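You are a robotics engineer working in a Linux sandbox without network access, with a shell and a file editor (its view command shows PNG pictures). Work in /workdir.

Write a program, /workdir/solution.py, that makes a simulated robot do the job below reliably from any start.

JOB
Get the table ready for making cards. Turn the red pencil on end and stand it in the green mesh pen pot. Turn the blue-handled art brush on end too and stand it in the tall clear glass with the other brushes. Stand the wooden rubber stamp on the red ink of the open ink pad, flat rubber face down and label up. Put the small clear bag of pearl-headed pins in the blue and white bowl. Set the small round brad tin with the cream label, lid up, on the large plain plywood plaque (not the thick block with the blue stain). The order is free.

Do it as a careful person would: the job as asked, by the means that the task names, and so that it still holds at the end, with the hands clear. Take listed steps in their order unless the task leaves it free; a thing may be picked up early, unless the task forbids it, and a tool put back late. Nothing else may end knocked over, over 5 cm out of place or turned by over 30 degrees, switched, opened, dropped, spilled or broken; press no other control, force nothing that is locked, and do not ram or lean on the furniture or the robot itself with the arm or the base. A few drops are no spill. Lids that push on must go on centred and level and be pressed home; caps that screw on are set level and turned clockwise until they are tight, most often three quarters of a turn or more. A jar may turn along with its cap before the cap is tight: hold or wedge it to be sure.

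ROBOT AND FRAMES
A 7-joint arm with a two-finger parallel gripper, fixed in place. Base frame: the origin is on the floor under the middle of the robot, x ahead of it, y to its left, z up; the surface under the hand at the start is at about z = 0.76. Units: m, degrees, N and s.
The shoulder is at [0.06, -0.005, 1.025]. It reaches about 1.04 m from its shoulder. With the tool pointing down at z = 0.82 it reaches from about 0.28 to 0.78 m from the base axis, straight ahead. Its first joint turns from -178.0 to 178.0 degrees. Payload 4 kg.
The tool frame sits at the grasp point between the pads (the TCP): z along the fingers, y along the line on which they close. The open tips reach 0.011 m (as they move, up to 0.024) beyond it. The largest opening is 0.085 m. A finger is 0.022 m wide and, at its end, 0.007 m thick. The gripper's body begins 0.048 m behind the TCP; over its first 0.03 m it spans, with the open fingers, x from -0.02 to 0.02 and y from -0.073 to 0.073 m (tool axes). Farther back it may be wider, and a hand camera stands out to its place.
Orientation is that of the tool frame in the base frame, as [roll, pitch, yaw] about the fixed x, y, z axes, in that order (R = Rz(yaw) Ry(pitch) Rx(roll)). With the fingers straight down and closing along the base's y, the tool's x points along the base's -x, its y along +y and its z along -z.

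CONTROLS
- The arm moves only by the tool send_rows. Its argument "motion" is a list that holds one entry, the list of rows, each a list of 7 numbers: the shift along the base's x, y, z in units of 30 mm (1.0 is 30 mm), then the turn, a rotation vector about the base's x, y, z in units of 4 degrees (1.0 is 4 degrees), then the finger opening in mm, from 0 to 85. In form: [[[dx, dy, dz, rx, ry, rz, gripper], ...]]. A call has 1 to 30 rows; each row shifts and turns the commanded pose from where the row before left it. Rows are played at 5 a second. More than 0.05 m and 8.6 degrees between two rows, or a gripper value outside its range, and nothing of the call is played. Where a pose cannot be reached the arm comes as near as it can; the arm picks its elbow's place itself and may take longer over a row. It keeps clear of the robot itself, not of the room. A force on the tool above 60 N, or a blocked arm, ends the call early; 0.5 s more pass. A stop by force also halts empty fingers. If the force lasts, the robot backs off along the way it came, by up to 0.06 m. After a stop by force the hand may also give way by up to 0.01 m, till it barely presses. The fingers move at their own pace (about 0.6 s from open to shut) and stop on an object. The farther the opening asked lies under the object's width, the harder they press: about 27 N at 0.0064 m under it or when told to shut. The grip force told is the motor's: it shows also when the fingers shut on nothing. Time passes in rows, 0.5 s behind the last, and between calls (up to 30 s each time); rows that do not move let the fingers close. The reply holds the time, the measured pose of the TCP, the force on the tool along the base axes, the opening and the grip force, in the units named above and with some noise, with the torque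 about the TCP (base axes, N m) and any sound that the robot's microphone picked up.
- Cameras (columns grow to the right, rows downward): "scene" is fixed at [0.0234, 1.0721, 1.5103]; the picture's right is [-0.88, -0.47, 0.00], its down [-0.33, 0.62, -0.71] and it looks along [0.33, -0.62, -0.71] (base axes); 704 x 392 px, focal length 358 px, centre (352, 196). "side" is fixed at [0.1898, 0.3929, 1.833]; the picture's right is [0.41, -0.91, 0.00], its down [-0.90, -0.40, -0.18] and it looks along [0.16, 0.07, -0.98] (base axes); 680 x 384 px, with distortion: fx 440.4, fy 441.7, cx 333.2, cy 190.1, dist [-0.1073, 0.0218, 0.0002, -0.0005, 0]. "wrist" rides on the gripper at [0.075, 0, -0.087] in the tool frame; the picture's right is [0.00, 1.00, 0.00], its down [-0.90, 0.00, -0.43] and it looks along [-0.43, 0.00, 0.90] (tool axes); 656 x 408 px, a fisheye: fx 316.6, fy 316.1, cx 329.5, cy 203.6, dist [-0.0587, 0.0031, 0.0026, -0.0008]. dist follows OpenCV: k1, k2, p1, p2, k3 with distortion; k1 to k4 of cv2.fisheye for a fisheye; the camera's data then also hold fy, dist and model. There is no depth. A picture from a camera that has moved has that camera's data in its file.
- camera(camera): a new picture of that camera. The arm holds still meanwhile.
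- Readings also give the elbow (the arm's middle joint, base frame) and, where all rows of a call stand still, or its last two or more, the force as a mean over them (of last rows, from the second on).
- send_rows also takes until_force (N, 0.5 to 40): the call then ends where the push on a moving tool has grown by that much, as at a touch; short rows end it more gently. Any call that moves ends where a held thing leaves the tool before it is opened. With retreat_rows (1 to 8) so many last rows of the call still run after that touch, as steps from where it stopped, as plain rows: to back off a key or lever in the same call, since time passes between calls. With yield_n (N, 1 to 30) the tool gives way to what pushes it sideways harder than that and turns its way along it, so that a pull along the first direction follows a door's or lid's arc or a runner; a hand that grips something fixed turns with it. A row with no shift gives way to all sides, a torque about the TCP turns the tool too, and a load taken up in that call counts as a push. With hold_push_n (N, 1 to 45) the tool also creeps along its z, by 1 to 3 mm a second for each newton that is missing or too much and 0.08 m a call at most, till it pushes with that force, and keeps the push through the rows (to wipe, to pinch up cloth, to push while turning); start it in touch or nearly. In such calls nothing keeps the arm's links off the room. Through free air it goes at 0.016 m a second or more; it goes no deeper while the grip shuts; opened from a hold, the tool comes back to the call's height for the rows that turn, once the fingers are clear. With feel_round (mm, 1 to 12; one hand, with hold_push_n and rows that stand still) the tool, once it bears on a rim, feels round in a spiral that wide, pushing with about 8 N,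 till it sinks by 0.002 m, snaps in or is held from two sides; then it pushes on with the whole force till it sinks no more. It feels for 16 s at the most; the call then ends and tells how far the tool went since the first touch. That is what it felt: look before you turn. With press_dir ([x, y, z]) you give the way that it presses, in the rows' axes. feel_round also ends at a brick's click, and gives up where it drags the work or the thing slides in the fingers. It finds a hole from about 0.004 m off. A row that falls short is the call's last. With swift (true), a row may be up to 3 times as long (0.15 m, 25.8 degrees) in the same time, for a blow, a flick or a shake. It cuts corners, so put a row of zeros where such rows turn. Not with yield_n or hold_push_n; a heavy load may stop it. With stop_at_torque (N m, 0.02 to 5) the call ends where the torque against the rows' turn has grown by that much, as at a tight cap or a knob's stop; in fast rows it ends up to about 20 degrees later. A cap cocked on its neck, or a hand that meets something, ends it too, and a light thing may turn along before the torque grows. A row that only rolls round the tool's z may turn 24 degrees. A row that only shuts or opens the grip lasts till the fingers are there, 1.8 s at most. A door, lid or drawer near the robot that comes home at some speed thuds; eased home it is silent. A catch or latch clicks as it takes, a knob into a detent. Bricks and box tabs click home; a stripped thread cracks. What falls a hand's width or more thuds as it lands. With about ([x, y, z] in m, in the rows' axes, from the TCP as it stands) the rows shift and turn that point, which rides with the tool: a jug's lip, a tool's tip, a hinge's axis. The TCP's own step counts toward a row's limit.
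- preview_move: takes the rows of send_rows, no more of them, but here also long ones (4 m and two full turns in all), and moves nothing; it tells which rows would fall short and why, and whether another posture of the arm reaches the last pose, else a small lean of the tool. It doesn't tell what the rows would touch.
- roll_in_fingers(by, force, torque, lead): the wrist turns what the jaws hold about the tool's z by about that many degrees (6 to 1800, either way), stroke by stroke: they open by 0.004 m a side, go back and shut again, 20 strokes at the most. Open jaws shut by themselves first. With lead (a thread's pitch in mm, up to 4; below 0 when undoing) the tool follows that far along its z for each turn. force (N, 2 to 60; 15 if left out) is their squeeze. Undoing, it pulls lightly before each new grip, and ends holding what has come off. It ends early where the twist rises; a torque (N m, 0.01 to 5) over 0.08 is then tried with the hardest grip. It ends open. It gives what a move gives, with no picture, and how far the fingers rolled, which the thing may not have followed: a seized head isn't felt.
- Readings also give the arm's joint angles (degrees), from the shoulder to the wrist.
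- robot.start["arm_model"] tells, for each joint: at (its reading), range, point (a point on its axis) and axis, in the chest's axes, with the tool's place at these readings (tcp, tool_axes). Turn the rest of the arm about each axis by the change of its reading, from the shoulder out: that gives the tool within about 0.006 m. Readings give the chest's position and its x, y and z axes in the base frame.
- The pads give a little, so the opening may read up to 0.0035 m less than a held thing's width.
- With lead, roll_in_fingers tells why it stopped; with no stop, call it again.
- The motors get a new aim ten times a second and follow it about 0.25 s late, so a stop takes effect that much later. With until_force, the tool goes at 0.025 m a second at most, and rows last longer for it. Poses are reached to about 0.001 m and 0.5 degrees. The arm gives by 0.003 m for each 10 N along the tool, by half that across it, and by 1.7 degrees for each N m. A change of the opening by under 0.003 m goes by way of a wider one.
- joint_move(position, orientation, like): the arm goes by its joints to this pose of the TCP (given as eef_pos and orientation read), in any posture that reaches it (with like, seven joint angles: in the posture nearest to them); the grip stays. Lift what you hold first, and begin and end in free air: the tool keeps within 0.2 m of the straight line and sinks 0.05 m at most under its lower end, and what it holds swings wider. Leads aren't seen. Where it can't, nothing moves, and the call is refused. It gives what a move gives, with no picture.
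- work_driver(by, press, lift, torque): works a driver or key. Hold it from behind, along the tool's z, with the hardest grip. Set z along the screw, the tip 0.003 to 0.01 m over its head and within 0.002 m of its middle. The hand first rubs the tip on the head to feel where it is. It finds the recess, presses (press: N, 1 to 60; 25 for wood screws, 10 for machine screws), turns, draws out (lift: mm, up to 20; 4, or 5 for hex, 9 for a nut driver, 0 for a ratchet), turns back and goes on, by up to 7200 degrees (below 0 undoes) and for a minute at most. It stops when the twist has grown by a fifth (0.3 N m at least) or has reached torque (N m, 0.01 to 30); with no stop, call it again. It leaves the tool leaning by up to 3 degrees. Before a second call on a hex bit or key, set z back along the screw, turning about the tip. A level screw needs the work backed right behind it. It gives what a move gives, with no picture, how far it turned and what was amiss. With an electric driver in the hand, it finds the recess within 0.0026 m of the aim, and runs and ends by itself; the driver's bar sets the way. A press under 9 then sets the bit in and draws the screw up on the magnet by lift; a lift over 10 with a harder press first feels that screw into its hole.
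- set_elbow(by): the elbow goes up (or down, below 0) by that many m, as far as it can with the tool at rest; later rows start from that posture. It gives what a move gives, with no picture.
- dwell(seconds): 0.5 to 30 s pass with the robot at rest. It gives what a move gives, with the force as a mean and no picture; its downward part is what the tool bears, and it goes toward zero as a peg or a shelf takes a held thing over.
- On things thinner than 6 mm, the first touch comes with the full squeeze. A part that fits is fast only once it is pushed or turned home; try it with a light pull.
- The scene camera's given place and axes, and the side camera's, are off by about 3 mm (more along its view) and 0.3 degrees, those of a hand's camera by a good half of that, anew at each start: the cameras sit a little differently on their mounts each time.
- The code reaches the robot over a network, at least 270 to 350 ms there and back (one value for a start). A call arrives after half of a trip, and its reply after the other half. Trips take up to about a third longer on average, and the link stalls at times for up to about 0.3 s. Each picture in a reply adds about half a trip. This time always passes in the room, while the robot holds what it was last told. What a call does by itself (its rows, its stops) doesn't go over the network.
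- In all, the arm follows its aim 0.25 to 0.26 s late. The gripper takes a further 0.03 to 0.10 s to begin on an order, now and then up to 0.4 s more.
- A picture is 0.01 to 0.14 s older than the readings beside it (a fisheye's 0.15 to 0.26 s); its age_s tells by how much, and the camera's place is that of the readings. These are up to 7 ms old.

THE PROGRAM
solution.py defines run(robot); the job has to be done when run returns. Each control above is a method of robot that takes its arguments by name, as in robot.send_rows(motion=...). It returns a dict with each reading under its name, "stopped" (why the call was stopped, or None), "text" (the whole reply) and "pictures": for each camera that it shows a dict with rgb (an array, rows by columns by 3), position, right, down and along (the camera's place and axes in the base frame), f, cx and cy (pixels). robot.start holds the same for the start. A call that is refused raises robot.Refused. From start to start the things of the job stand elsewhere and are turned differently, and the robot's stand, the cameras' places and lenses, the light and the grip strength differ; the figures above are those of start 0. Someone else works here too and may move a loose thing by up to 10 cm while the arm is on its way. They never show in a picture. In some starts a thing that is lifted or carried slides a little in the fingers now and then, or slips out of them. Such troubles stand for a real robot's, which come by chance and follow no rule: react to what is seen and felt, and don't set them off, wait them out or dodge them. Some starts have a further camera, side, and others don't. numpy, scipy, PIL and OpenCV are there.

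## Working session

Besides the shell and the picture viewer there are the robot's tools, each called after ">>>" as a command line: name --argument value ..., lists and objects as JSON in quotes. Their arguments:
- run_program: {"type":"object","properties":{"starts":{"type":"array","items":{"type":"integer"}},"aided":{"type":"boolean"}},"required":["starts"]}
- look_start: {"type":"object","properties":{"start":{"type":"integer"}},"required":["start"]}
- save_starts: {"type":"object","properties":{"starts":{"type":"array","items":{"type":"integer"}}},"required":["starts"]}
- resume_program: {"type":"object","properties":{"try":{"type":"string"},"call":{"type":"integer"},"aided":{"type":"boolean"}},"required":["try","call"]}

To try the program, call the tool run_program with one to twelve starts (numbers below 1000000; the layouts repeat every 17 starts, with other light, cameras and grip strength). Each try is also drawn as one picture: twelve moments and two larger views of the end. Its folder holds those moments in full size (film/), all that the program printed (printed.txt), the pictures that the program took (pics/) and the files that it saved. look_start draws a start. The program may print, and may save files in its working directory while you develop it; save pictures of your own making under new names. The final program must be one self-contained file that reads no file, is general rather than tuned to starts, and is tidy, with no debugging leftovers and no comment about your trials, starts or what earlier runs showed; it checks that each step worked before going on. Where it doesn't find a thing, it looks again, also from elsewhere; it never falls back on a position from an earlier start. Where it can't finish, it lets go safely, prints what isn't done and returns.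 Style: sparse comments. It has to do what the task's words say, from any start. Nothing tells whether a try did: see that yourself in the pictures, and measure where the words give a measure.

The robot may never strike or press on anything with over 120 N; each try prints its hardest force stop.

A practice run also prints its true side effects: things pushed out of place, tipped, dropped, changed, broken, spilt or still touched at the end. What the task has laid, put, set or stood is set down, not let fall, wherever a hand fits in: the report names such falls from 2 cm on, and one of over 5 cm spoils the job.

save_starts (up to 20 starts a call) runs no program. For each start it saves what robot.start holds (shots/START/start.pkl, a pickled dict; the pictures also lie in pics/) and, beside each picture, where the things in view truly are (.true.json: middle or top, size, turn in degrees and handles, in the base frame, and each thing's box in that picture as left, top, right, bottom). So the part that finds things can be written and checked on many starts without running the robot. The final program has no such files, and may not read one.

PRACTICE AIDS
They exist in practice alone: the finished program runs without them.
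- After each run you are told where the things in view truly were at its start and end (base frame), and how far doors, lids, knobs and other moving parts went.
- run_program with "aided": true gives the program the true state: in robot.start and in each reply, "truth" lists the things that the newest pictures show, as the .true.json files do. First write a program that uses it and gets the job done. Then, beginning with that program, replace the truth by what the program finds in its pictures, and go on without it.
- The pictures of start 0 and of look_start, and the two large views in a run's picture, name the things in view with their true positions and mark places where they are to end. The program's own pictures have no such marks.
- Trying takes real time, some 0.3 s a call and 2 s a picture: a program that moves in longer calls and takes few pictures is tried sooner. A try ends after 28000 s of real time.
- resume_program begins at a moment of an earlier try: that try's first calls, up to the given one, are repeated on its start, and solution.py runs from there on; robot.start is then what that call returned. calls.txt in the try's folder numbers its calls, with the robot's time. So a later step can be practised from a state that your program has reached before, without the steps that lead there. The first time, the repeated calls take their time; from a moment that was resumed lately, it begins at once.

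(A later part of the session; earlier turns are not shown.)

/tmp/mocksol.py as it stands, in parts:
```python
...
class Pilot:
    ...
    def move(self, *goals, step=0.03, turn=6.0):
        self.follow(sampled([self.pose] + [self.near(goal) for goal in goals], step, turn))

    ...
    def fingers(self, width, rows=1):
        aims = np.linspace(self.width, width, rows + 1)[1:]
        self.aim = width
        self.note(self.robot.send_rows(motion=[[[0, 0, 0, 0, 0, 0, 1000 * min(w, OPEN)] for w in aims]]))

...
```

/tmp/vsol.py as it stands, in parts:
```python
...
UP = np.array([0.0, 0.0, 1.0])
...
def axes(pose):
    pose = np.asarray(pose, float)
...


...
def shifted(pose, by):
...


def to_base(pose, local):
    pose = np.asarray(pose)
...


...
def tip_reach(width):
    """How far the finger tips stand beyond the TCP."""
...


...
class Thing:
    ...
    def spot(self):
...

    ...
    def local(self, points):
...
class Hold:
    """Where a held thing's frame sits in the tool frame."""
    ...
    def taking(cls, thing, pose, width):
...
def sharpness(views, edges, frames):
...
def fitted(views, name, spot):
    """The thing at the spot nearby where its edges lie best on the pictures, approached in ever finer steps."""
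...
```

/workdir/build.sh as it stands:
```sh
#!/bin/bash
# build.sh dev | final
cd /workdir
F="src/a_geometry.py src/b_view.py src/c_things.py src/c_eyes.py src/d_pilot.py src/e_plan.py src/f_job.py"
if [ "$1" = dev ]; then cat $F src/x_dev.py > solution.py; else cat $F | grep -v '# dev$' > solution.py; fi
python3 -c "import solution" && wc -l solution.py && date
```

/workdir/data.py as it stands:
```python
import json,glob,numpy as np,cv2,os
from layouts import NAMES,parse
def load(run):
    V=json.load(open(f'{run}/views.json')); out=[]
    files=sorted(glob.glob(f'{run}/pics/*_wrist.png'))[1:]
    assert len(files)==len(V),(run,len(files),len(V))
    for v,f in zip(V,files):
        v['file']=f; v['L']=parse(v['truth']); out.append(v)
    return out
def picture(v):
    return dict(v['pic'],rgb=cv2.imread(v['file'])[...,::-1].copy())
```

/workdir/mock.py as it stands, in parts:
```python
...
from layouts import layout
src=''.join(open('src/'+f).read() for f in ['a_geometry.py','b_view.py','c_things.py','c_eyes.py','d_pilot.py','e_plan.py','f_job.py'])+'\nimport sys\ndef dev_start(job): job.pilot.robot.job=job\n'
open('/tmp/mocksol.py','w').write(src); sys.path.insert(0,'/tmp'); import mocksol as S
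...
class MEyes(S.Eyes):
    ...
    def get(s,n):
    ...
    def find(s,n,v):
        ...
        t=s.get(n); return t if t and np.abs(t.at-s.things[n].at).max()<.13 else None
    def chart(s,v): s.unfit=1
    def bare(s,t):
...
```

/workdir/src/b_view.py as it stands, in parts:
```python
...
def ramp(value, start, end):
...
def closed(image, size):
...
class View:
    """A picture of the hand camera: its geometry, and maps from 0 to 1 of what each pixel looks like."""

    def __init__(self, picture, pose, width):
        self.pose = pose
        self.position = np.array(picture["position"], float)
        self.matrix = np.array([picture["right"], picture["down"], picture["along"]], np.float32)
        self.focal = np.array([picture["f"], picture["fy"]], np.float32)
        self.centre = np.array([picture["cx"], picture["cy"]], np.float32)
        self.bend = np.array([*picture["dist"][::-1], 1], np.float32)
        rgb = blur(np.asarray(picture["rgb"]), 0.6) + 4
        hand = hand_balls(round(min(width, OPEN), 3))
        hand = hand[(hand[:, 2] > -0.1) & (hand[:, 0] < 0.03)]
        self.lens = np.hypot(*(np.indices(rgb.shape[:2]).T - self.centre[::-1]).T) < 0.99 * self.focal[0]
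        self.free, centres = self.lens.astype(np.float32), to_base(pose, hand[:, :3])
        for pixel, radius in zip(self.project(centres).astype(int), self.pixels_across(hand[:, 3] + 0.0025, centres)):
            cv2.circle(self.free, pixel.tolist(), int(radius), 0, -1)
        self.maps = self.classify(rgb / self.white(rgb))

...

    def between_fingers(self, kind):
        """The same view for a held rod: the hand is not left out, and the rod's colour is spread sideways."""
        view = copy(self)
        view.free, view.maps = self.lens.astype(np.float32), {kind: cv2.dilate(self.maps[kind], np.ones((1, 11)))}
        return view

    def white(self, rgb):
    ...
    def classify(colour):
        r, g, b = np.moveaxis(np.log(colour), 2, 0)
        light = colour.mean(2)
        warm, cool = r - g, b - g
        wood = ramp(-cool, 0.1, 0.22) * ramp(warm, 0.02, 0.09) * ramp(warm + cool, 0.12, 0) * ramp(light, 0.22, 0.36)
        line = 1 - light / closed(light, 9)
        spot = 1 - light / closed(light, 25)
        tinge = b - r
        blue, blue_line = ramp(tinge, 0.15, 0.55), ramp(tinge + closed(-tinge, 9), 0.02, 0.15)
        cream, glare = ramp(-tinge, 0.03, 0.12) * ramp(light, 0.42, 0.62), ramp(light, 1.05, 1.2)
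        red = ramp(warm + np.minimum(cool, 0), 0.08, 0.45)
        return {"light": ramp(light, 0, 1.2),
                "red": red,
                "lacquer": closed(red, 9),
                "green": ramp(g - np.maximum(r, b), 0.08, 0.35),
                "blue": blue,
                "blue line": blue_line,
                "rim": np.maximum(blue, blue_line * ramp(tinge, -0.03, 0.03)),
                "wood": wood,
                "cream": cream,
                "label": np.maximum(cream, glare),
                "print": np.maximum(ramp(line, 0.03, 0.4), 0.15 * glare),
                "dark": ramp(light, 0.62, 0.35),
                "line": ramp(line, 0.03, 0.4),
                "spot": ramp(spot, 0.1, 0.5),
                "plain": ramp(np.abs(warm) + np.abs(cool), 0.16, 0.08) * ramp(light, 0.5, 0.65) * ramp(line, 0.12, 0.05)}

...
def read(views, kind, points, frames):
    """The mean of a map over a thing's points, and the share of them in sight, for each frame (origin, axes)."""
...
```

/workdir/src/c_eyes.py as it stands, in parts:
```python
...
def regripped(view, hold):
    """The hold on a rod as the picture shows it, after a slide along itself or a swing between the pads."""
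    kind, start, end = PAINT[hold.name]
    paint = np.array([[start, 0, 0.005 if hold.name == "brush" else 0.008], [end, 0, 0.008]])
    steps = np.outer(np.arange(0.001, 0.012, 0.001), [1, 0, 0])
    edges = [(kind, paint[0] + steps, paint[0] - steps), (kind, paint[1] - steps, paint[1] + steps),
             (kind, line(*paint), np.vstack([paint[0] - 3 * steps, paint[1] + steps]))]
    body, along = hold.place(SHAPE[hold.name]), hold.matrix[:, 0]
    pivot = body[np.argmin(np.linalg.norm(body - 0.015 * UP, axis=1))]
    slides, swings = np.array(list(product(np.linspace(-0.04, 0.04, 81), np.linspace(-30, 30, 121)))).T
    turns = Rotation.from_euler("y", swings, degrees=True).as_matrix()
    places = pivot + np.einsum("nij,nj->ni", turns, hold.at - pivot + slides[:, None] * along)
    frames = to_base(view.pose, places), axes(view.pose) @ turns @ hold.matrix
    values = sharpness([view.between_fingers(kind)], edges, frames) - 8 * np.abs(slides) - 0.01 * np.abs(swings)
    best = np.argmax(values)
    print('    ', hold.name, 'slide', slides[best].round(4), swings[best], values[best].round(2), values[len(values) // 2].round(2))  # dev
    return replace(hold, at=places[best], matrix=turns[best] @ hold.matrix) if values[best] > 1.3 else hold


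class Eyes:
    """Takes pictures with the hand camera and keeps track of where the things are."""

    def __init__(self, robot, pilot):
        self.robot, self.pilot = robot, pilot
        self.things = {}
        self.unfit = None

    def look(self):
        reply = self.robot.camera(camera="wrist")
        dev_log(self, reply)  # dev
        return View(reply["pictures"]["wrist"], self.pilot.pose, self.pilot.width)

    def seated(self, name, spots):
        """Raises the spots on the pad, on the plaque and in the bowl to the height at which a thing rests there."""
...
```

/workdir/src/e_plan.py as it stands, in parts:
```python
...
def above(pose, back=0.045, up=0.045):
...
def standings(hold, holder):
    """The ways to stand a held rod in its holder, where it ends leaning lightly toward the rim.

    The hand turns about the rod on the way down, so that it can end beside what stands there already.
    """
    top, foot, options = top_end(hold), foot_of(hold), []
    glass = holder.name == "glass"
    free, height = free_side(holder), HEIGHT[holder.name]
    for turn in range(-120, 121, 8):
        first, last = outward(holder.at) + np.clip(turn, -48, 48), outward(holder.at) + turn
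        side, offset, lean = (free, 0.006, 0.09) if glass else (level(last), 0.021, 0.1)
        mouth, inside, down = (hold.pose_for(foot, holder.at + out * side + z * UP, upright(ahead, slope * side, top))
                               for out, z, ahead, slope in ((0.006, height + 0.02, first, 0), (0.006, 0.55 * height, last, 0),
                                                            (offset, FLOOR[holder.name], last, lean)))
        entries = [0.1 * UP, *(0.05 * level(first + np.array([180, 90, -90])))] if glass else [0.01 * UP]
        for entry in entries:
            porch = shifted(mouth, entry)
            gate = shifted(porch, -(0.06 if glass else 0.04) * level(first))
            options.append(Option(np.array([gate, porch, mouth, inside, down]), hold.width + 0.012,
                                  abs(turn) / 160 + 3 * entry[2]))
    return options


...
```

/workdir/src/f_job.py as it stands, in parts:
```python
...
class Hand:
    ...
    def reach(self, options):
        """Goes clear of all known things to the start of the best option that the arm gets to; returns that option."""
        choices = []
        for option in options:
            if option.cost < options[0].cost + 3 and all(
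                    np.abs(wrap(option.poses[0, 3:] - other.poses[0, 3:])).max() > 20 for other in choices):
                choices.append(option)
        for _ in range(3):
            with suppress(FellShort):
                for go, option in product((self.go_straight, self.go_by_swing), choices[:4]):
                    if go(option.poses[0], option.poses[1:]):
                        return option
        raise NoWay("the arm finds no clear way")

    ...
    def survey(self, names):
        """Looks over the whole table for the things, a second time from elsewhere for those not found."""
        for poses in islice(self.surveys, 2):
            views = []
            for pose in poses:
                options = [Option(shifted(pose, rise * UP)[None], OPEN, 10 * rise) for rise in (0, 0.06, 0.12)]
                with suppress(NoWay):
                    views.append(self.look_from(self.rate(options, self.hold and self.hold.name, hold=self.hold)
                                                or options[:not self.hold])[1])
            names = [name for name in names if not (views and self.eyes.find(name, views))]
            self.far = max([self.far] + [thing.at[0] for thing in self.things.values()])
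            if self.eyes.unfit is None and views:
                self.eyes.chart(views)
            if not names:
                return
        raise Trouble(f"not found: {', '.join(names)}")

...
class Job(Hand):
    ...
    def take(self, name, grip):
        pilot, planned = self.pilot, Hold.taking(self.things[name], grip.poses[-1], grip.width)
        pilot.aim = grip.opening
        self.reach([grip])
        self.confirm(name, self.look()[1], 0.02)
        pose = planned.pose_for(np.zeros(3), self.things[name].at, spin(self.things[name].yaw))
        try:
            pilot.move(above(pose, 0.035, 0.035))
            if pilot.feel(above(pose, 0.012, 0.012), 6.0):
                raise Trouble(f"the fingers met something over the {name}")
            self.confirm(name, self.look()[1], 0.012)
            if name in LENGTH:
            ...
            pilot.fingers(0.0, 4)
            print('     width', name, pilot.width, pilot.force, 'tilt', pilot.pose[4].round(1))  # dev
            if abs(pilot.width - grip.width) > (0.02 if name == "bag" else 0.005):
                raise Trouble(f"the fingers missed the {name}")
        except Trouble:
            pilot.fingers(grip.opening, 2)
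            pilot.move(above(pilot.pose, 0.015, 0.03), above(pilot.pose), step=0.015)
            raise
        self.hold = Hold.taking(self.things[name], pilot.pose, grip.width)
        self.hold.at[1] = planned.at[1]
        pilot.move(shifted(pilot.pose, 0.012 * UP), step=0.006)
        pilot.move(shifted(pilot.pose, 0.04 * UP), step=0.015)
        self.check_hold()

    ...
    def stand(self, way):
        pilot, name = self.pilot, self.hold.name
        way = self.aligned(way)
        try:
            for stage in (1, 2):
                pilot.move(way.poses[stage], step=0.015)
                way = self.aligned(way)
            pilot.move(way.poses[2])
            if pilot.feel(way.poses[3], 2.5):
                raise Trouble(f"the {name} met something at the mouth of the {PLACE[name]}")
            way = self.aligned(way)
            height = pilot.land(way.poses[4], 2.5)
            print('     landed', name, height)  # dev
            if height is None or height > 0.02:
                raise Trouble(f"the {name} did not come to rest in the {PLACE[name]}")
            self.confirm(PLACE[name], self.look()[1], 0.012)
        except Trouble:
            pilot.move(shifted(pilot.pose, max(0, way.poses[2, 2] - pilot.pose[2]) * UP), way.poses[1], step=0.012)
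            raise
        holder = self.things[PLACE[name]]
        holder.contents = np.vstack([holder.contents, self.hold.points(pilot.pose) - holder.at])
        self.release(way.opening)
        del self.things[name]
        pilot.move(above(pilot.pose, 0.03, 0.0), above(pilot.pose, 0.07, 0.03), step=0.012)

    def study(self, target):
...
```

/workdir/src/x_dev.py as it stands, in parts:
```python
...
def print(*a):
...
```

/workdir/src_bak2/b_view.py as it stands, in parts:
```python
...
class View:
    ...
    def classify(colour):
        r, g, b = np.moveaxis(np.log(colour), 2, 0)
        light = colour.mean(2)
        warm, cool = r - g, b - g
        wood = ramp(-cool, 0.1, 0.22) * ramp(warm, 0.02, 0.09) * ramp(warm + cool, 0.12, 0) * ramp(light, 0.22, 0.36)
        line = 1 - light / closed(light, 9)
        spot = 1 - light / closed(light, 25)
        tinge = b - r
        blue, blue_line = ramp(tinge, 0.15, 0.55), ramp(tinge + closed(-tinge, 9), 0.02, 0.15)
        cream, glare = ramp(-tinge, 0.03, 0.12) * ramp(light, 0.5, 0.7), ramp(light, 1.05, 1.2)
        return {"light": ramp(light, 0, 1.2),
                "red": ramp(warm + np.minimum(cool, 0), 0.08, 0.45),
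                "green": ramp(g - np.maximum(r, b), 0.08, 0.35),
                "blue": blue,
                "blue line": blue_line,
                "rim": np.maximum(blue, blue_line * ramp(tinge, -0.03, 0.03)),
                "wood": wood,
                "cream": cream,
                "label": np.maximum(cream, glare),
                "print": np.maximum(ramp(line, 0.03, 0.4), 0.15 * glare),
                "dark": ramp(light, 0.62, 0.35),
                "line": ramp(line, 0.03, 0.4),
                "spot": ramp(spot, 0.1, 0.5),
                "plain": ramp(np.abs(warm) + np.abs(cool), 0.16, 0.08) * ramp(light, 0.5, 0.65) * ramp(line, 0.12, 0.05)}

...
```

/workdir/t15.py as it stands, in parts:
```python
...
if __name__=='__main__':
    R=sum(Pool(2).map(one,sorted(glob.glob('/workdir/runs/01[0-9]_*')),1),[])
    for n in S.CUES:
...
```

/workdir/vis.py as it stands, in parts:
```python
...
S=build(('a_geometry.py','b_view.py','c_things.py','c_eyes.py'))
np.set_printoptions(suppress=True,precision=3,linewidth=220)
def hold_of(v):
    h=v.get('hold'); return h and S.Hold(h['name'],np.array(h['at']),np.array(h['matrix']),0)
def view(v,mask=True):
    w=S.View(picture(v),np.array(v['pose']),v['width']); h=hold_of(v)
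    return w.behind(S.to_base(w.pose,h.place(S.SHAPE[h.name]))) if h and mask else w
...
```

View /workdir/v/a.png

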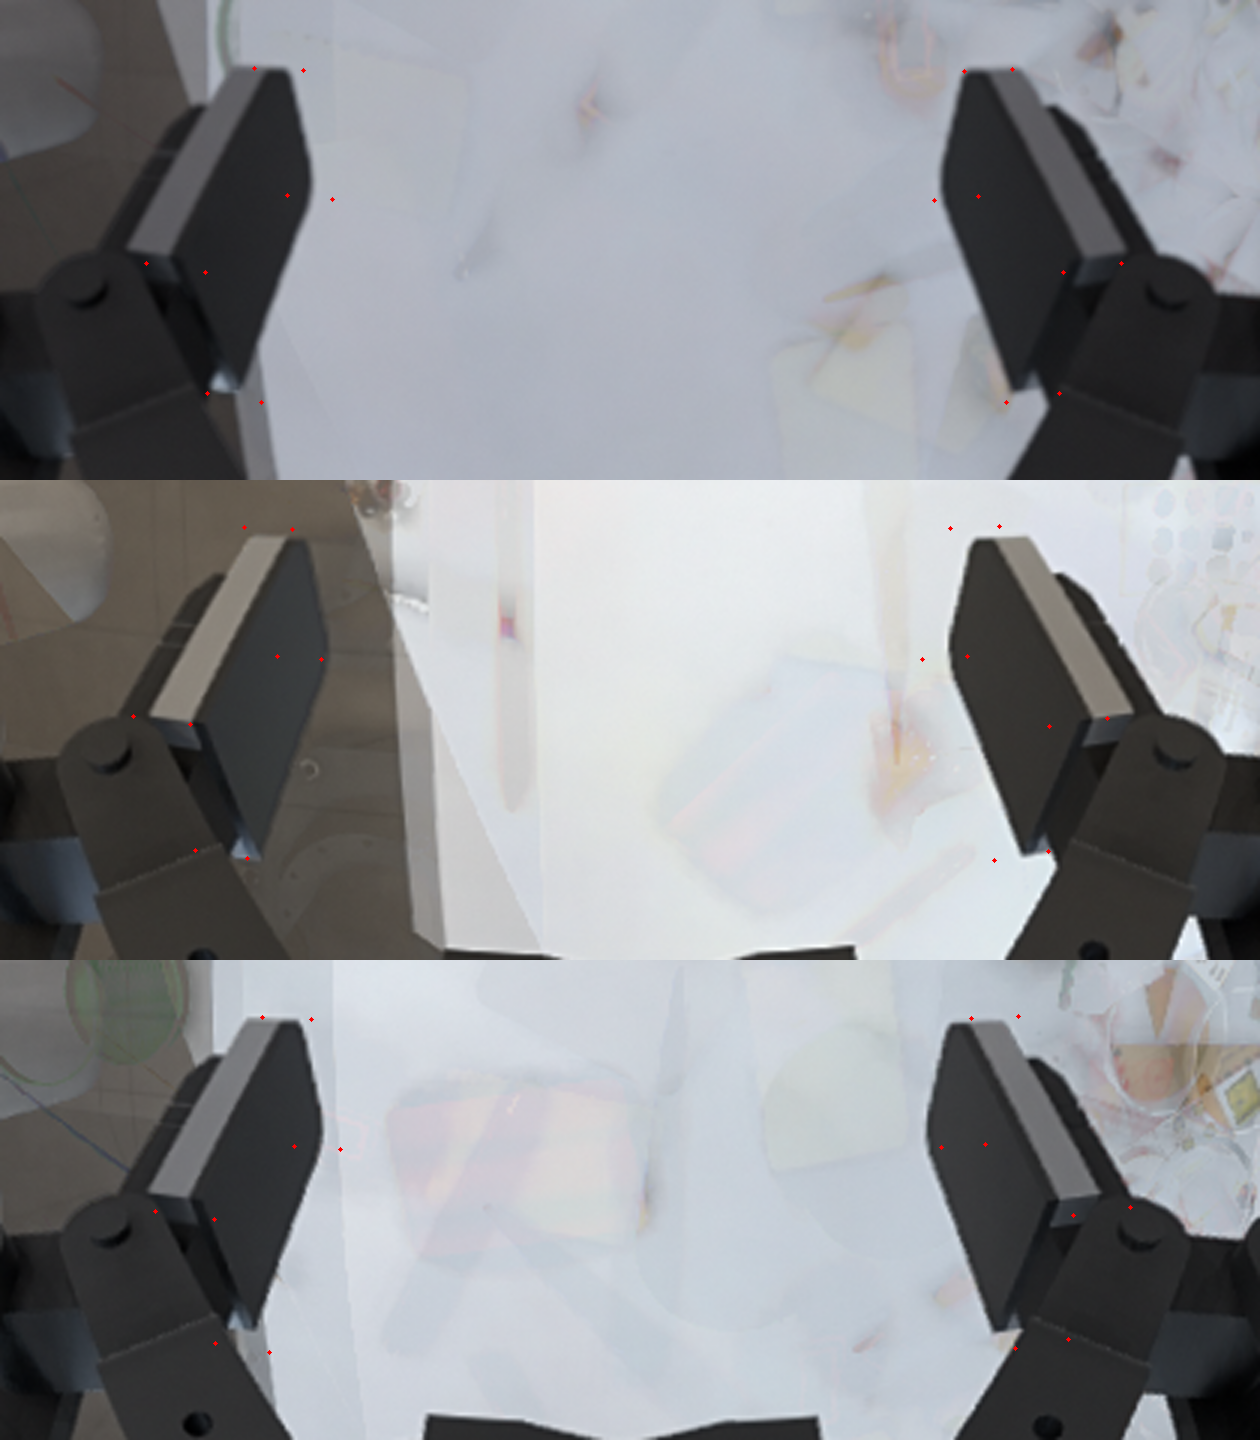

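```bash
cd /workdir && export OMP_NUM_THREADS=1 OPENBLAS_NUM_THREADS=1 && cat > t25.py <<'E'
from vis import *
import pickle,copy,time
from itertools import product
line=S.line
def outline(d):
    tip, half = S.tip_reach(S.OPEN) + d, S.OPEN / 2
    edges = [line([-0.011 - d, half - d, -0.02], [-0.011 - d, half - d, 0.004], 0.003),
             line([-0.007, half - d, tip], [0.008, half - d, tip], 0.002),
             line([0.011 + d, half + 0.001, tip], [0.011 + d, half + 0.006, tip], 0.0007)]
    return np.vstack([edge * [1, side, 1] for edge in edges for side in (1, -1)])
def camera_error(views):
    error=np.zeros(3); moves=np.array(list(product(range(-4,5),repeat=3)))
    for step in (0.0016,0.0005,0.00015):
        errors=error+step*moves; d=max(step,.0005); total=0
        for v in views:
            u=copy.copy(v); u.free=v.lens.astype(np.float32)
            total=total+S.sharpness([u],[('light',outline(d),outline(-d))],(S.to_base(v.pose,-errors),np.tile(S.axes(v.pose),(len(errors),1,1))))
        error=errors[np.argmax(total)]
    return error,total.max()/len(views)
R=pickle.load(open('camtrue.pkl','rb')); D=[]
for r in R:
    V=[view(v,False) for v in load(r[0])[:6] if v['width']>.084]; t0=time.time(); e,s=camera_error(V); t=time.time()-t0
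    D.append(1000*e-r[2][:3]); print(r[0][-12:],len(V),(1000*e).round(1),r[2].round(1),round(s,2),round(t,2),(1000*camera_error(V[:1])[0]).round(1))
print(np.mean(D,0),np.std(D,0))
E
python3 t25.py
```

```text
Traceback (most recent call last):
  File "/workdir/t25.py", line 22, in <module>
    V=[view(v,False) for v in load(r[0])[:6] if v['width']>.084]; t0=time.time(); e,s=camera_error(V); t=time.time()-t0
                                                                                      ~~~~~~~~~~~~^^^
  File "/workdir/t25.py", line 19, in camera_error
    return error,total.max()/len(views)
                 ^^^^^^^^^
AttributeError: 'int' object has no attribute 'max'
```

```bash
cd /workdir && export OMP_NUM_THREADS=1 OPENBLAS_NUM_THREADS=1 && python3 -c "
from data import *
import glob
print([(r[-8:],load(r)[0]['width']) for r in sorted(glob.glob('runs/01*'))])"; sed -i "s/v\['width'\]>.084/v['width']>.08/" t25.py && python3 t25.py
```

```text
[('0_start1', 0.0), ('_start20', 0.0), ('_start38', 0.0), ('_start56', 0.0001), ('start102', 0.0851), ('start108', 0.0852), ('start109', 0.0852), ('start110', 0.0855), ('start111', 0.0853), ('start112', 0.0851), ('start113', 0.0851), ('start114', 0.0852), ('start115', 0.0853), ('start116', 0.0853), ('start117', 0.0852), ('start118', 0.085), ('start204', 0.0852), ('start207', 0.0853), ('start219', 0.0851)]Traceback (most recent call last):
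  File "/workdir/t25.py", line 22, in <module>
    V=[view(v,False) for v in load(r[0])[:6] if v['width']>.08]; t0=time.time(); e,s=camera_error(V); t=time.time()-t0
                                                                                     ~~~~~~~~~~~~^^^
  File "/workdir/t25.py", line 19, in camera_error
    return error,total.max()/len(views)
                 ^^^^^^^^^
AttributeError: 'int' object has no attribute 'max'
```

```bash
cd /workdir && export OMP_NUM_THREADS=1 OPENBLAS_NUM_THREADS=1 && sed -i "s/^for r in R:/for r in R[4:]:/" t25.py && python3 t25.py
```

```text
011_start102 6 [ 2.9 -0.2 -2. ] [ 2.3  0.9 -4.5  1.3  1.9  1.1] 0.3 0.1 [ 6.  -2.  -5.6]
011_start108 6 [1.  0.  0.2] [ 1.1  0.4 -0.8  0.4  1.   0.4] 0.3 0.1 [ 3.6 -1.  -2.2]
011_start109 6 [ 1.2  2.4 -0.9] [ 1.2  2.8 -2.9 -0.5 -0.2  1.3] 0.25 0.1 [ 4.   1.  -5.2]
011_start110 6 [ 0.2  2.  -1.6] [-0.1  1.7 -2.7  0.   1.  -1.8] 0.31 0.11 [ 4.3  0.5 -6.3]
011_start111 6 [1.5 0.8 2.1] [ 0.5  1.   0.6  2.7 -0.3 -0.8] 0.26 0.11 [ 4.3 -0.2 -1. ]
011_start112 6 [0.6 1.2 1.6] [ 1.2  1.7 -0.6 -0.1  0.6  1.7] 0.3 0.11 [ 4.  -0.4 -2.9]
011_start113 6 [0.9 2.  1. ] [-0.1  1.9 -0.5  0.7 -0.2 -0.1] 0.27 0.1 [ 4.2  0.5 -4.8]
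011_start114 6 [ 2.8 -0.2  0.1] [ 1.2 -0.1 -1.6  0.1  1.  -0.3] 0.26 0.1 [ 6.5 -1.3 -4.2]
011_start115 6 [-1.  -0.6  2.8] [-1.7 -1.   1.   0.5 -0.3 -1.3] 0.29 0.1 [ 1.5 -2.6 -2.3]
011_start116 6 [-0.   1.2  0.5] [-0.4  1.8 -1.   0.9 -0.5  2.2] 0.29 0.1 [ 2.   0.3 -4.3]
011_start117 6 [ 0.8 -1.1 -0.3] [-0.1 -0.8 -0.5 -0.8 -1.2  0.5] 0.21 0.1 [ 5.4 -2.1 -2.6]
011_start118 6 [ 2.2  0.2 -2.6] [ 1.8  0.6 -4.   0.9 -0.7 -1.8] 0.22 0.11 [ 2.6 -0.2 -3.2]
012_start204 6 [-2.3  1.2  4.2] [-1.9  1.   2.6 -0.4 -3.7 -1. ] 0.28 0.1 [ 1.3 -1.3 -2.8]
012_start207 6 [ 1.6  1.6 -1.8] [ 2.8  1.9 -2.7  1.3 -1.1  0.8] 0.22 0.1 [ 3.4  1.4 -2.5]
012_start219 6 [-2.6 -2.2  1.2] [-2.4 -1.7  0.5  0.8 -1.1 -0.5] 0.25 0.1 [ 1.  -3.5  0.6]
[ 0.298 -0.241  1.439] [0.699 0.378 0.561]
```

```bash
cd /workdir && export OMP_NUM_THREADS=1 OPENBLAS_NUM_THREADS=1 && cat > sub.py <<'E'
def sub(f,a,b,n=1):
    s=open('/workdir/src/'+f).read(); assert s.count(a)>=1,(f,a); assert n==0 or s.count(a)==n,(f,a,s.count(a)); open('/workdir/src/'+f,'w').write(s.replace(a,b))
def between(f,a,b,new):
    s=open('/workdir/src/'+f).read(); i=s.index(a); j=s.index(b,i); open('/workdir/src/'+f,'w').write(s[:i]+new+s[j:])
E
python3 - <<'E'
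from sub import *
sub('b_view.py','''    def between_fingers(self, kind):
        """The same view for a held rod: the hand is not left out, and the rod's colour is spread sideways."""
        view = copy(self)
        view.free, view.maps = self.lens.astype(np.float32), {kind: cv2.dilate(self.maps[kind], np.ones((1, 11)))}
        return view
''','''    def of_hand(self, **maps):
        """The same view with other maps, and with the hand not left out."""
        view = copy(self)
        view.free, view.maps = self.lens.astype(np.float32), maps
        return view
''')
sub('b_view.py','''    def __init__(self, picture, pose, width):
        self.pose = pose
        self.position = np.array(picture["position"], float)''','''    def __init__(self, picture, pose, width, error):
        self.pose = pose
        self.position = picture["position"] + axes(pose) @ error''')
sub('b_view.py','''        red = ramp(warm + np.minimum(cool, 0), 0.08, 0.45)
''','')
sub('b_view.py','''                "red": red,
                "lacquer": closed(red, 9),''','''                "red": ramp(warm + np.minimum(cool, 0), 0.08, 0.45),''')
sub('b_view.py','ramp(light, 0.42, 0.62), ramp(light, 1.05, 1.2)','ramp(light, 0.5, 0.7), ramp(light, 1.05, 1.2)')
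sub('c_eyes.py','"lacquer"','"red"',0)
sub('c_eyes.py','''    values = sharpness([view.between_fingers(kind)], edges, frames) -''','''    spread = view.of_hand(**{kind: cv2.dilate(view.maps[kind], np.ones((1, 11)))})
    values = sharpness([spread], edges, frames) -''')
sub('c_eyes.py','''class Eyes:''','''def finger_outline(grown):
    """Points of the tool frame along those edges of the open fingers that the camera sees against the table."""
    inner, side, tip = 0.043 - grown, 0.011 + grown, 0.0112 + grown
    edges = np.vstack([line([-side, inner, -0.02], [-side, inner, 0.004], 0.003),
                       line([-0.007, inner, tip], [0.008, inner, tip], 0.002),
                       line([side, 0.044, tip], [side, 0.049, tip], 0.0007)])
    return np.vstack([edges, edges * [1, -1, 1]])


def camera_error(views):
    """How far the camera sits off its stated place (tool frame), from where it sees the open fingers."""
    view = views[0].of_hand(light=np.max([view.maps["light"] for view in views], axis=0))
    error, moves = np.zeros(3), np.array(list(product(range(-5, 6), repeat=3)))
    for step, band in ((0.0016, 0.0016), (0.0005, 0.0005), (0.00015, 0.0005)):
        errors = error + step * moves
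        frames = to_base(view.pose, -errors), np.tile(axes(view.pose), (len(errors), 1, 1))
        contrast = sharpness([view], [("light", finger_outline(band), finger_outline(-band))], frames)
        error = errors[np.argmax(contrast)]
    print('     camera', (1000 * error).round(1), contrast.max().round(2))  # dev
    return error * (contrast.max() > 0.15)


class Eyes:''')
sub('c_eyes.py','''        self.unfit = None
''','''        self.error = np.zeros(3)
        self.unfit = None
''')
sub('c_eyes.py','''self.pilot.pose, self.pilot.width)

''','''self.pilot.pose, self.pilot.width, self.error)

    def calibrate(self, views):
        self.error = camera_error(views)
        for view in views:
            view.position += axes(view.pose) @ self.error

''')
sub('f_job.py','''            names = [name for name in names if not (views and self.eyes.find(name, views))]
            self.far = max([self.far] + [thing.at[0] for thing in self.things.values()])
            if self.eyes.unfit is None and views:
''','''            first = views and self.eyes.unfit is None
            if first:
                self.eyes.calibrate(views)
            names = [name for name in names if not (views and self.eyes.find(name, views))]
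            self.far = max([self.far] + [thing.at[0] for thing in self.things.values()])
            if first:
''')
sub('f_job.py','''        pilot.move(above(pilot.pose, 0.03, 0.0), above(pilot.pose, 0.07, 0.03), step=0.012)
''','''        with suppress(FellShort):
            pilot.move(shifted(pilot.pose, 0.07 * UP), step=0.01)
''')
sub('e_plan.py','hold.width + 0.012,','hold.width + 0.016,')
m=open('mock.py').read().replace("    def chart(s,v)","    def calibrate(s,v): pass\n    def chart(s,v)"); open('mock.py','w').write(m)
m=open('vis.py').read().replace("def view(v,mask=True):\n    w=S.View(picture(v),np.array(v['pose']),v['width'])","""import io,contextlib
ERR={}
def error_of(v):
    run=os.path.dirname(os.path.dirname(v['file']))
    if run not in ERR:
        V=[S.View(picture(u),np.array(u['pose']),u['width'],np.zeros(3)) for u in load(run) if u['width']>.084 and not u.get('hold') and u['pose'][2]>.95][:6]
        with contextlib.redirect_stdout(io.StringIO()): ERR[run]=S.camera_error(V) if len(V)>2 else np.zeros(3)
    return ERR[run]
def view(v,mask=True):
    w=S.View(picture(v),np.array(v['pose']),v['width'],error_of(v))"""); open('vis.py','w').write(m)
E
cat > t25.py <<'E'
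from vis import *
import pickle
R=pickle.load(open('camtrue.pkl','rb')); D=[]
for r in R[4:]:
    V=[S.View(picture(u),np.array(u['pose']),u['width'],np.zeros(3)) for u in load(r[0])[:6]]; e=S.camera_error(V); D.append(1000*e-r[2][:3])
print(np.mean(D,0),np.std(D,0))
E
python3 t25.py;  python3 t15.py | sed 's/np.int64//g'
```

```text
     camera [ 4.  -0.5 -2.8] 0.4
     camera [ 2.4  0.2 -0.2] 0.41
     camera [ 1.7  2.8 -1.6] 0.4
     camera [ 1.5  2.4 -2.2] 0.42
     camera [2.1 1.6 1.8] 0.41
     camera [1.2 1.5 1.2] 0.42
     camera [ 1.1  2.4 -0.8] 0.43
     camera [3.6 0.6 0. ] 0.41
     camera [-0.5 -1.   0.5] 0.43
     camera [1.2 2.  0. ] 0.42
     camera [ 3.3 -0.4  0.4] 0.44
     camera [ 2.6  0.4 -3.2] 0.37
     camera [-2.   1.   2.1] 0.41
     camera [ 3.6  1.8 -2.8] 0.4
     camera [ 0.1 -2.6  1.6] 0.42
[1.365 0.016 0.733] [0.896 0.576 0.725]
stamp 64 hidden 0 true<.3/.1/.05 [(0), (0), (0)] err [0.002 0.003 0.004] | false 249 >.3/.1/.05/.02 [(0), (1), (1), (5)]
pad 29 hidden 6 true<.3/.1/.05 [(0), (0), (0)] err [0.002 0.004 0.004] | false 120 >.3/.1/.05/.02 [(3), (8), (11), (13)]
plaque 29 hidden 1 true<.3/.1/.05 [(0), (0), (0)] err [0.002 0.004 0.005] | false 106 >.3/.1/.05/.02 [(2), (6), (9), (10)]
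tin 62 hidden 2 true<.3/.1/.05 [(5), (5), (5)] err [0.002 0.004 0.005] | false 241 >.3/.1/.05/.02 [(0), (0), (0), (0)]
bag 59 hidden 0 true<.3/.1/.05 [(2), (0), (0)] err [0.003 0.004 0.005] | false 223 >.3/.1/.05/.02 [(0), (0), (0), (0)]
bowl 29 hidden 0 true<.3/.1/.05 [(0), (0), (0)] err [0.002 0.003 0.003] | false 96 >.3/.1/.05/.02 [(0), (0), (0), (0)]
pot 58 hidden 0 true<.3/.1/.05 [(0), (0), (0)] err [0.003 0.004 0.005] | false 216 >.3/.1/.05/.02 [(0), (0), (1), (1)]
glass 22 hidden 3 true<.3/.1/.05 [(0), (0), (0)] err [0.003 0.004 0.006] | false 86 >.3/.1/.05/.02 [(0), (0), (0), (0)]
brush 57 hidden 1 true<.3/.1/.05 [(1), (0), (0)] err [0.002 0.005 0.006] | false 209 >.3/.1/.05/.02 [(0), (1), (1), (1)]
pencil 63 hidden 4 true<.3/.1/.05 [(4), (1), (0)] err [0.003 0.009 0.01 ] | false 246 >.3/.1/.05/.02 [(0), (0), (0), (1)]
[('start207', 21, 'tin', 0.01, 1.0, 0.21), ('start207', 22, 'tin', 0.0, 1.0, 0.1), ('start207', 79, 'tin', 0.02, 1.0, 0.21), ('start207', 80, 'tin', 0.0, 1.0, 0.19), ('start219', 36, 'pencil', 0.06, 0.41, 1.87), ('start219', 45, 'tin', 0.0, 0.33, 0.77)]
```

```bash
cd /workdir && export OMP_NUM_THREADS=1 OPENBLAS_NUM_THREADS=1 && cat > t25.py <<'E'
from vis import *
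import pickle,io,contextlib
from itertools import product
line=S.line
R=pickle.load(open('camtrue.pkl','rb'))[4:]
VV=[[S.View(picture(u),np.array(u['pose']),u['width'],np.zeros(3)) for u in load(r[0])[:6]] for r in R]
# reference: translation that best stands in for the 6-dof error at 0.16 m along the view
a=np.array([-.43,0,.9]); ref=np.array([r[2][:3]+np.cross(np.radians(r[2][3:]*.1),a*160) for r in R])
for agg,inner,tip,side in [('mean',.043,.0112,.011),('mean',.0425,.0112,.011),('mean',.0425,.0102,.0105),('mean',.0428,.0107,.0105),('mean',.0428,.0112,.0105),('median',.0428,.0107,.0105),('mean',.043,.0107,.010)]:
    def fo(g):
        i,s,t=inner-g,side+g,tip+g
        e=np.vstack([line([-s,i,-0.02],[-s,i,0.004],0.003),line([-0.007,i,t],[0.008,i,t],0.002),line([s,0.044,t],[s,0.049,t],0.0007)])
        return np.vstack([e,e*[1,-1,1]])
    D=[];C=[]
    for V in VV:
        view=V[0].of_hand(light=getattr(np,agg)([v.maps['light'] for v in V],axis=0))
        error,moves=np.zeros(3),np.array(list(product(range(-5,6),repeat=3)))
        for step,band in ((.0016,.0016),(.0005,.0005),(.00015,.0005)):
            errors=error+step*moves
            c=S.sharpness([view],[('light',fo(band),fo(-band))],(S.to_base(view.pose,-errors),np.tile(S.axes(view.pose),(len(errors),1,1))))
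            error=errors[np.argmax(c)]
        D.append(1000*error); C.append(c.max())
    D=np.array(D)-ref; print(agg,inner,tip,side,D.mean(0),D.std(0),np.mean(C).round(3),np.min(C).round(3))
E
python3 t25.py
```

```text
mean 0.043 0.0112 0.011 [1.5   0.083 0.466] [0.652 0.51  0.612] 0.31 0.252
mean 0.0425 0.0112 0.011 [0.007 0.13  1.369] [0.949 0.549 0.634] 0.296 0.239
mean 0.0425 0.0102 0.0105 [0.667 0.12  0.482] [0.913 0.535 0.642] 0.349 0.277
mean 0.0428 0.0107 0.0105 [1.19  0.123 0.252] [0.909 0.543 0.62 ] 0.359 0.285
mean 0.0428 0.0112 0.0105 [1.203 0.123 0.739] [0.903 0.541 0.619] 0.359 0.284
median 0.0428 0.0107 0.0105 [ 1.647 -0.12  -0.378] [1.498 0.865 1.518] 0.387 0.257
mean 0.043 0.0107 0.01 [ 1.563  0.13  -0.641] [0.929 0.548 0.615] 0.396 0.313
```

```bash
cd /workdir && export OMP_NUM_THREADS=1 OPENBLAS_NUM_THREADS=1 && sed -i "s/^for agg,inner,tip,side in .*/for agg,inner,tip,side in product(['mean'],(.0423,.0426),(.0097,.0104),(.0095,.010)):/" t25.py && python3 t25.py
```

```text
mean 0.0423 0.0097 0.0095 [ 0.3    0.16  -0.284] [0.921 0.563 0.596] 0.39 0.309
mean 0.0423 0.0097 0.01 [0.307 0.13  0.096] [0.916 0.537 0.654] 0.382 0.3
mean 0.0423 0.0104 0.0095 [0.31  0.15  0.379] [0.93  0.569 0.625] 0.39 0.309
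mean 0.0423 0.0104 0.01 [0.303 0.13  0.799] [0.927 0.537 0.648] 0.382 0.3
mean 0.0426 0.0097 0.0095 [ 0.86   0.153 -1.091] [0.908 0.561 0.625] 0.392 0.312
mean 0.0426 0.0097 0.01 [ 0.833  0.14  -0.664] [0.912 0.521 0.626] 0.389 0.306
mean 0.0426 0.0104 0.0095 [ 0.883  0.15  -0.411] [0.894 0.55  0.682] 0.392 0.311
mean 0.0426 0.0104 0.01 [0.843 0.146 0.026] [0.907 0.532 0.621] 0.389 0.306
```

```bash
cd /workdir && export OMP_NUM_THREADS=1 OPENBLAS_NUM_THREADS=1 && python3 - <<'E'
from sub import *
sub('c_eyes.py','inner, side, tip = 0.043 - grown, 0.011 + grown, 0.0112 + grown','inner, side, tip = 0.0422 - grown, 0.0096 + grown, 0.0099 + grown')
sub('c_eyes.py','light=np.max([view.maps','light=np.mean([view.maps')
E
sed -i "s/out.append((run\[-8:\],i,n,True,\(.*\)float(np.linalg.norm(f.at-spot\[:3\]))))/out.append((run[-8:],i,n,True,\1float(np.linalg.norm(f.at-spot[:3]))))/; s#runs/01\[0-9\]_#runs/01[1-9]_#" t15.py; python3 t15.py | sed 's/np.int64//g'; python3 t14.py | grep pencil | cut -c1-120; sed -i 's/precision=3/precision=4/' vis.py;  python3 t15.py | cut -d' ' -f1,9-14 | head -10
```

```text
stamp 44 hidden 0 true<.3/.1/.05 [(1), (0), (0)] err [0.001 0.002 0.004] | false 170 >.3/.1/.05/.02 [(0), (0), (2), (4)]
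pad 21 hidden 6 true<.3/.1/.05 [(0), (0), (0)] err [0.001 0.003 0.004] | false 95 >.3/.1/.05/.02 [(2), (6), (10), (12)]
plaque 20 hidden 2 true<.3/.1/.05 [(0), (0), (0)] err [0.001 0.003 0.003] | false 78 >.3/.1/.05/.02 [(0), (7), (9), (10)]
tin 43 hidden 2 true<.3/.1/.05 [(5), (5), (5)] err [0.001 0.004 0.005] | false 168 >.3/.1/.05/.02 [(0), (0), (0), (0)]
bag 37 hidden 0 true<.3/.1/.05 [(1), (1), (1)] err [0.002 0.004 0.005] | false 139 >.3/.1/.05/.02 [(0), (0), (0), (0)]
bowl 21 hidden 0 true<.3/.1/.05 [(0), (0), (0)] err [0.001 0.002 0.002] | false 69 >.3/.1/.05/.02 [(0), (0), (0), (0)]
pot 34 hidden 0 true<.3/.1/.05 [(0), (0), (0)] err [0.002 0.003 0.003] | false 130 >.3/.1/.05/.02 [(0), (0), (0), (0)]
glass 10 hidden 0 true<.3/.1/.05 [(0), (0), (0)] err [0.002 0.003 0.004] | false 37 >.3/.1/.05/.02 [(0), (0), (0), (0)]
brush 37 hidden 0 true<.3/.1/.05 [(0), (0), (0)] err [0.001 0.003 0.004] | false 139 >.3/.1/.05/.02 [(0), (1), (1), (1)]
pencil 48 hidden 0 true<.3/.1/.05 [(1), (1), (0)] err [0.002 0.006 0.008] | false 185 >.3/.1/.05/.02 [(0), (0), (0), (0)]
[('start112', 12, 'bag', 0.0, 0.51, 0.82), ('start207', 21, 'tin', 0.01, 1.0, 0.21), ('start207', 22, 'tin', 0.0, 1.0, 0.08), ('start207', 79, 'tin', 0.0, 1.0, 0.17), ('start207', 80, 'tin', 0.0, 1.0, 0.17), ('start219', 36, 'pencil', 0.06, 0.4, 1.87), ('start219', 45, 'tin', 0.0, 0.33, 0.76)]
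012_start219 64 pencil look/take/bring [0.006 0.002 0.    1.199] 1.0 1.0 2.39 [('red', 0.89, 1.0), ('red', 0.72, 1.0), (
012_start219 65 pencil look/take/bring [0.004 0.002 0.    0.266] 1.0 1.0 2.36 [('red', 0.96, 1.0), ('red', 0.88, 1.0), (
012_start219 69 pencil look/take/bring [ 0.003  0.     0.    -1.466] 1.0 1.0 2.38 [('red', 0.8, 1.0), ('red', 0.79, 1.0)
012_start219 77 pencil look/take/bring [ 0.003  0.     0.    -1.266] 1.0 1.0 2.44 [('red', 0.81, 1.0), ('red', 0.8, 1.0)
012_start219 78 pencil look/take/bring [ 0.003  0.001  0.    -2.465] 0.57 1.0 1.93 [('red', 0.63, 1.0), ('red', 0.46, 1.
stamp err [0.0012 0.0024 0.0039] | false
pad err [0.0011 0.0034 0.0045] | false
plaque err [0.0009 0.0028 0.0034] | false
tin err [0.0009 0.004  0.0046] |
bag err [0.0017 0.0042 0.0047] | false
bowl err [0.0009 0.0016 0.0016] | false
pot err [0.0015 0.003  0.0033] |
glass err [0.0021 0.0033 0.0035] | false
brush err [0.0014 0.0034 0.0044] | false
pencil err [0.0022 0.0058 0.0081] | falseTraceback (most recent call last):
  File "/workdir/t14.py", line 13, in <module>
    ims=[im[:,260:400],w.maps['red'][:,260:400],w.maps['lacquer'][:,260:400]]
                                                ~~~~~~^^^^^^^^^^^
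KeyError: 'lacquer'
```

```bash
cd /workdir && export OMP_NUM_THREADS=1 OPENBLAS_NUM_THREADS=1 && python3 - <<'E'
from sub import *
sub('f_job.py','''        pilot, planned = self.pilot, Hold.taking(self.things[name], grip.poses[-1], grip.width)
''','''        pilot, planned = self.pilot, Hold.taking(self.things[name], grip.poses[-1], grip.width)
        askew = self.things[name].yaw - grip.poses[-1, 3]
''')
sub('f_job.py','''        self.hold = Hold.taking(self.things[name], pilot.pose, grip.width)
''','''        # The closing pads have turned the thing parallel to them and centred it.
        self.hold = Hold.taking(replace(self.things[name], yaw=pilot.pose[3] + askew), pilot.pose, grip.width)
''')
E
cat > t26.py <<'E'
from vis import *
from multiprocessing import Pool
xs=np.arange(-.125,.125,.0005)
def one(run):
    out=[]
    for i,v in enumerate(load(run)):
        for n,kind in (('pencil','red'),('brush','blue')):
            t=v['L'].get(n)
            if not t or v.get('hold') or t[3]>.77 or np.hypot(t[0]-v['pose'][0],t[1]-v['pose'][1])>.1: continue
            w=view(v); T=S.Thing(n,np.array([t[0],t[1],.76]),t[2]); f=S.fitted([w],n,T.spot())
            if f.seen<.95 or f.score<.5: continue
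            out.append((n,v['pose'][4],v['pose'][2],*T.local(f.at[None])[0,:2]*1000,f.yaw-T.yaw,float(T.local(w.position[None])[0,0])))
    return out
R=sum(Pool(2).map(one,sorted(glob.glob('/workdir/runs/01[1-9]_*')),1),[])
for n in('pencil','brush'):
    A=np.array([r[1:] for r in R if r[0]==n])
    for lab,m in (('high',A[:,1]>.88),('low',A[:,1]<=.88),('cam+',(A[:,1]<=.88)&(A[:,5]>0)),('cam-',(A[:,1]<=.88)&(A[:,5]<0))):
        if m.any(): print(n,lab,m.sum(),A[m,2:5].mean(0).round(1),A[m,2:5].std(0).round(1))
E
python3 t26.py
```

```text
pencil high 31 [-0.7 -0.2 -0. ] [1.1 1.  0.5]
pencil low 21 [-1.4  0.1 -0.2] [3.3 1.2 1. ]
pencil cam+ 12 [-3.5  0.3 -0.3] [2.8 1.4 1.3]
pencil cam- 9 [ 1.5 -0.1 -0.1] [0.8 0.7 0.3]
brush high 39 [ 0.4 -0.7 -0.3] [1.1 1.3 0.5]
brush low 14 [-1.7 -0.3 -0.4] [1.2 0.8 0.6]
brush cam+ 14 [-1.7 -0.3 -0.4] [1.2 0.8 0.6]
```

```bash
cd /workdir && export OMP_NUM_THREADS=1 OPENBLAS_NUM_THREADS=1 && time python3 mock.py 0 17 | cut -c1-330
```

```text
1 t=296 calls=129 pics=62 jumps=0 cpu=19 placed=5 ['brush'] ['st1.03', 'ti0.0', 'ba2.36', 'br0.81', 'pe2.29'] [] []
0 t=295 calls=129 pics=62 jumps=0 cpu=20 placed=5 ['brush'] ['st1.41', 'ti0.16', 'ba3.54', 'br3.27', 'pe1.29'] [] []
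2 t=253 calls=111 pics=58 jumps=0 cpu=13 placed=5 [] ['st0.5', 'ti0.32', 'ba1.98', 'br0.6', 'pe0.08'] [] []
3 t=298 calls=130 pics=62 jumps=0 cpu=21 placed=5 ['brush'] ['st0.59', 'ti0.0', 'ba1.97', 'br0.9', 'pe0.03'] [] []
5 t=289 calls=127 pics=62 jumps=0 cpu=20 placed=5 ['brush'] ['st1.21', 'ti0.18', 'ba2.56', 'br0.95', 'pe0.28'] [] []
4 t=310 calls=131 pics=65 jumps=0 cpu=31 placed=5 ['brush'] ['st3.51', 'ti0.0', 'ba2.9', 'br0.65', 'pe1.76'] [] []
7 t=260 calls=112 pics=58 jumps=0 cpu=13 placed=5 [] ['st0.67', 'ti0.18', 'ba2.57', 'br0.6', 'pe0.23'] [] []
6 t=284 calls=127 pics=62 jumps=0 cpu=20 placed=5 ['brush'] ['st0.73', 'ti0.0', 'ba4.73', 'br1.12', 'pe0.28'] [] []
8 t=267 calls=113 pics=58 jumps=0 cpu=19 placed=5 [] ['st3.28', 'ti0.0', 'ba2.74', 'br1.86', 'pe0.21'] [] []
9 t=301 calls=129 pics=62 jumps=0 cpu=21 placed=5 ['brush'] ['st3.03', 'ti0.18', 'ba2.29', 'br1.02', 'pe0.03'] [] []
10 t=356 calls=161 pics=70 jumps=0 cpu=32 placed=5 ['stamp', 'brush', 'pencil'] ['st1.28', 'ti0.18', 'ba3.1', 'br0.81', 'pe0.23'] [] []
11 t=300 calls=131 pics=62 jumps=0 cpu=31 placed=5 ['pencil'] ['st1.09', 'ti0.18', 'ba5.45', 'br0.8', 'pe0.53'] [] []
12 t=281 calls=127 pics=62 jumps=0 cpu=20 placed=5 ['brush'] ['st0.76', 'ti0.24', 'ba1.88', 'br1.05', 'pe0.03'] [] []
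13 t=294 calls=129 pics=62 jumps=0 cpu=17 placed=5 ['brush'] ['st0.91', 'ti0.0', 'ba1.99', 'br0.75', 'pe0.63'] [] []
14 t=288 calls=128 pics=62 jumps=0 cpu=16 placed=5 ['brush'] ['st1.63', 'ti0.0', 'ba2.5', 'br0.8', 'pe0.23'] [] []
15 t=366 calls=162 pics=70 jumps=0 cpu=32 placed=5 ['stamp', 'brush', 'pencil'] ['st0.69', 'ti0.0', 'ba1.98', 'br1.88', 'pe0.23'] [] []
16 t=331 calls=143 pics=66 jumps=0 cpu=31 placed=5 ['stamp', 'brush'] ['st0.62', 'ti0.0', 'ba1.98', 'br1.64', 'pe0.08'] [] []
real	3m13.511s
user	6m13.205s
sys	0m0.286s
```

```bash
cd /workdir && ./build.sh dev
```

```text
1625 solution.py
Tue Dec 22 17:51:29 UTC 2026
```

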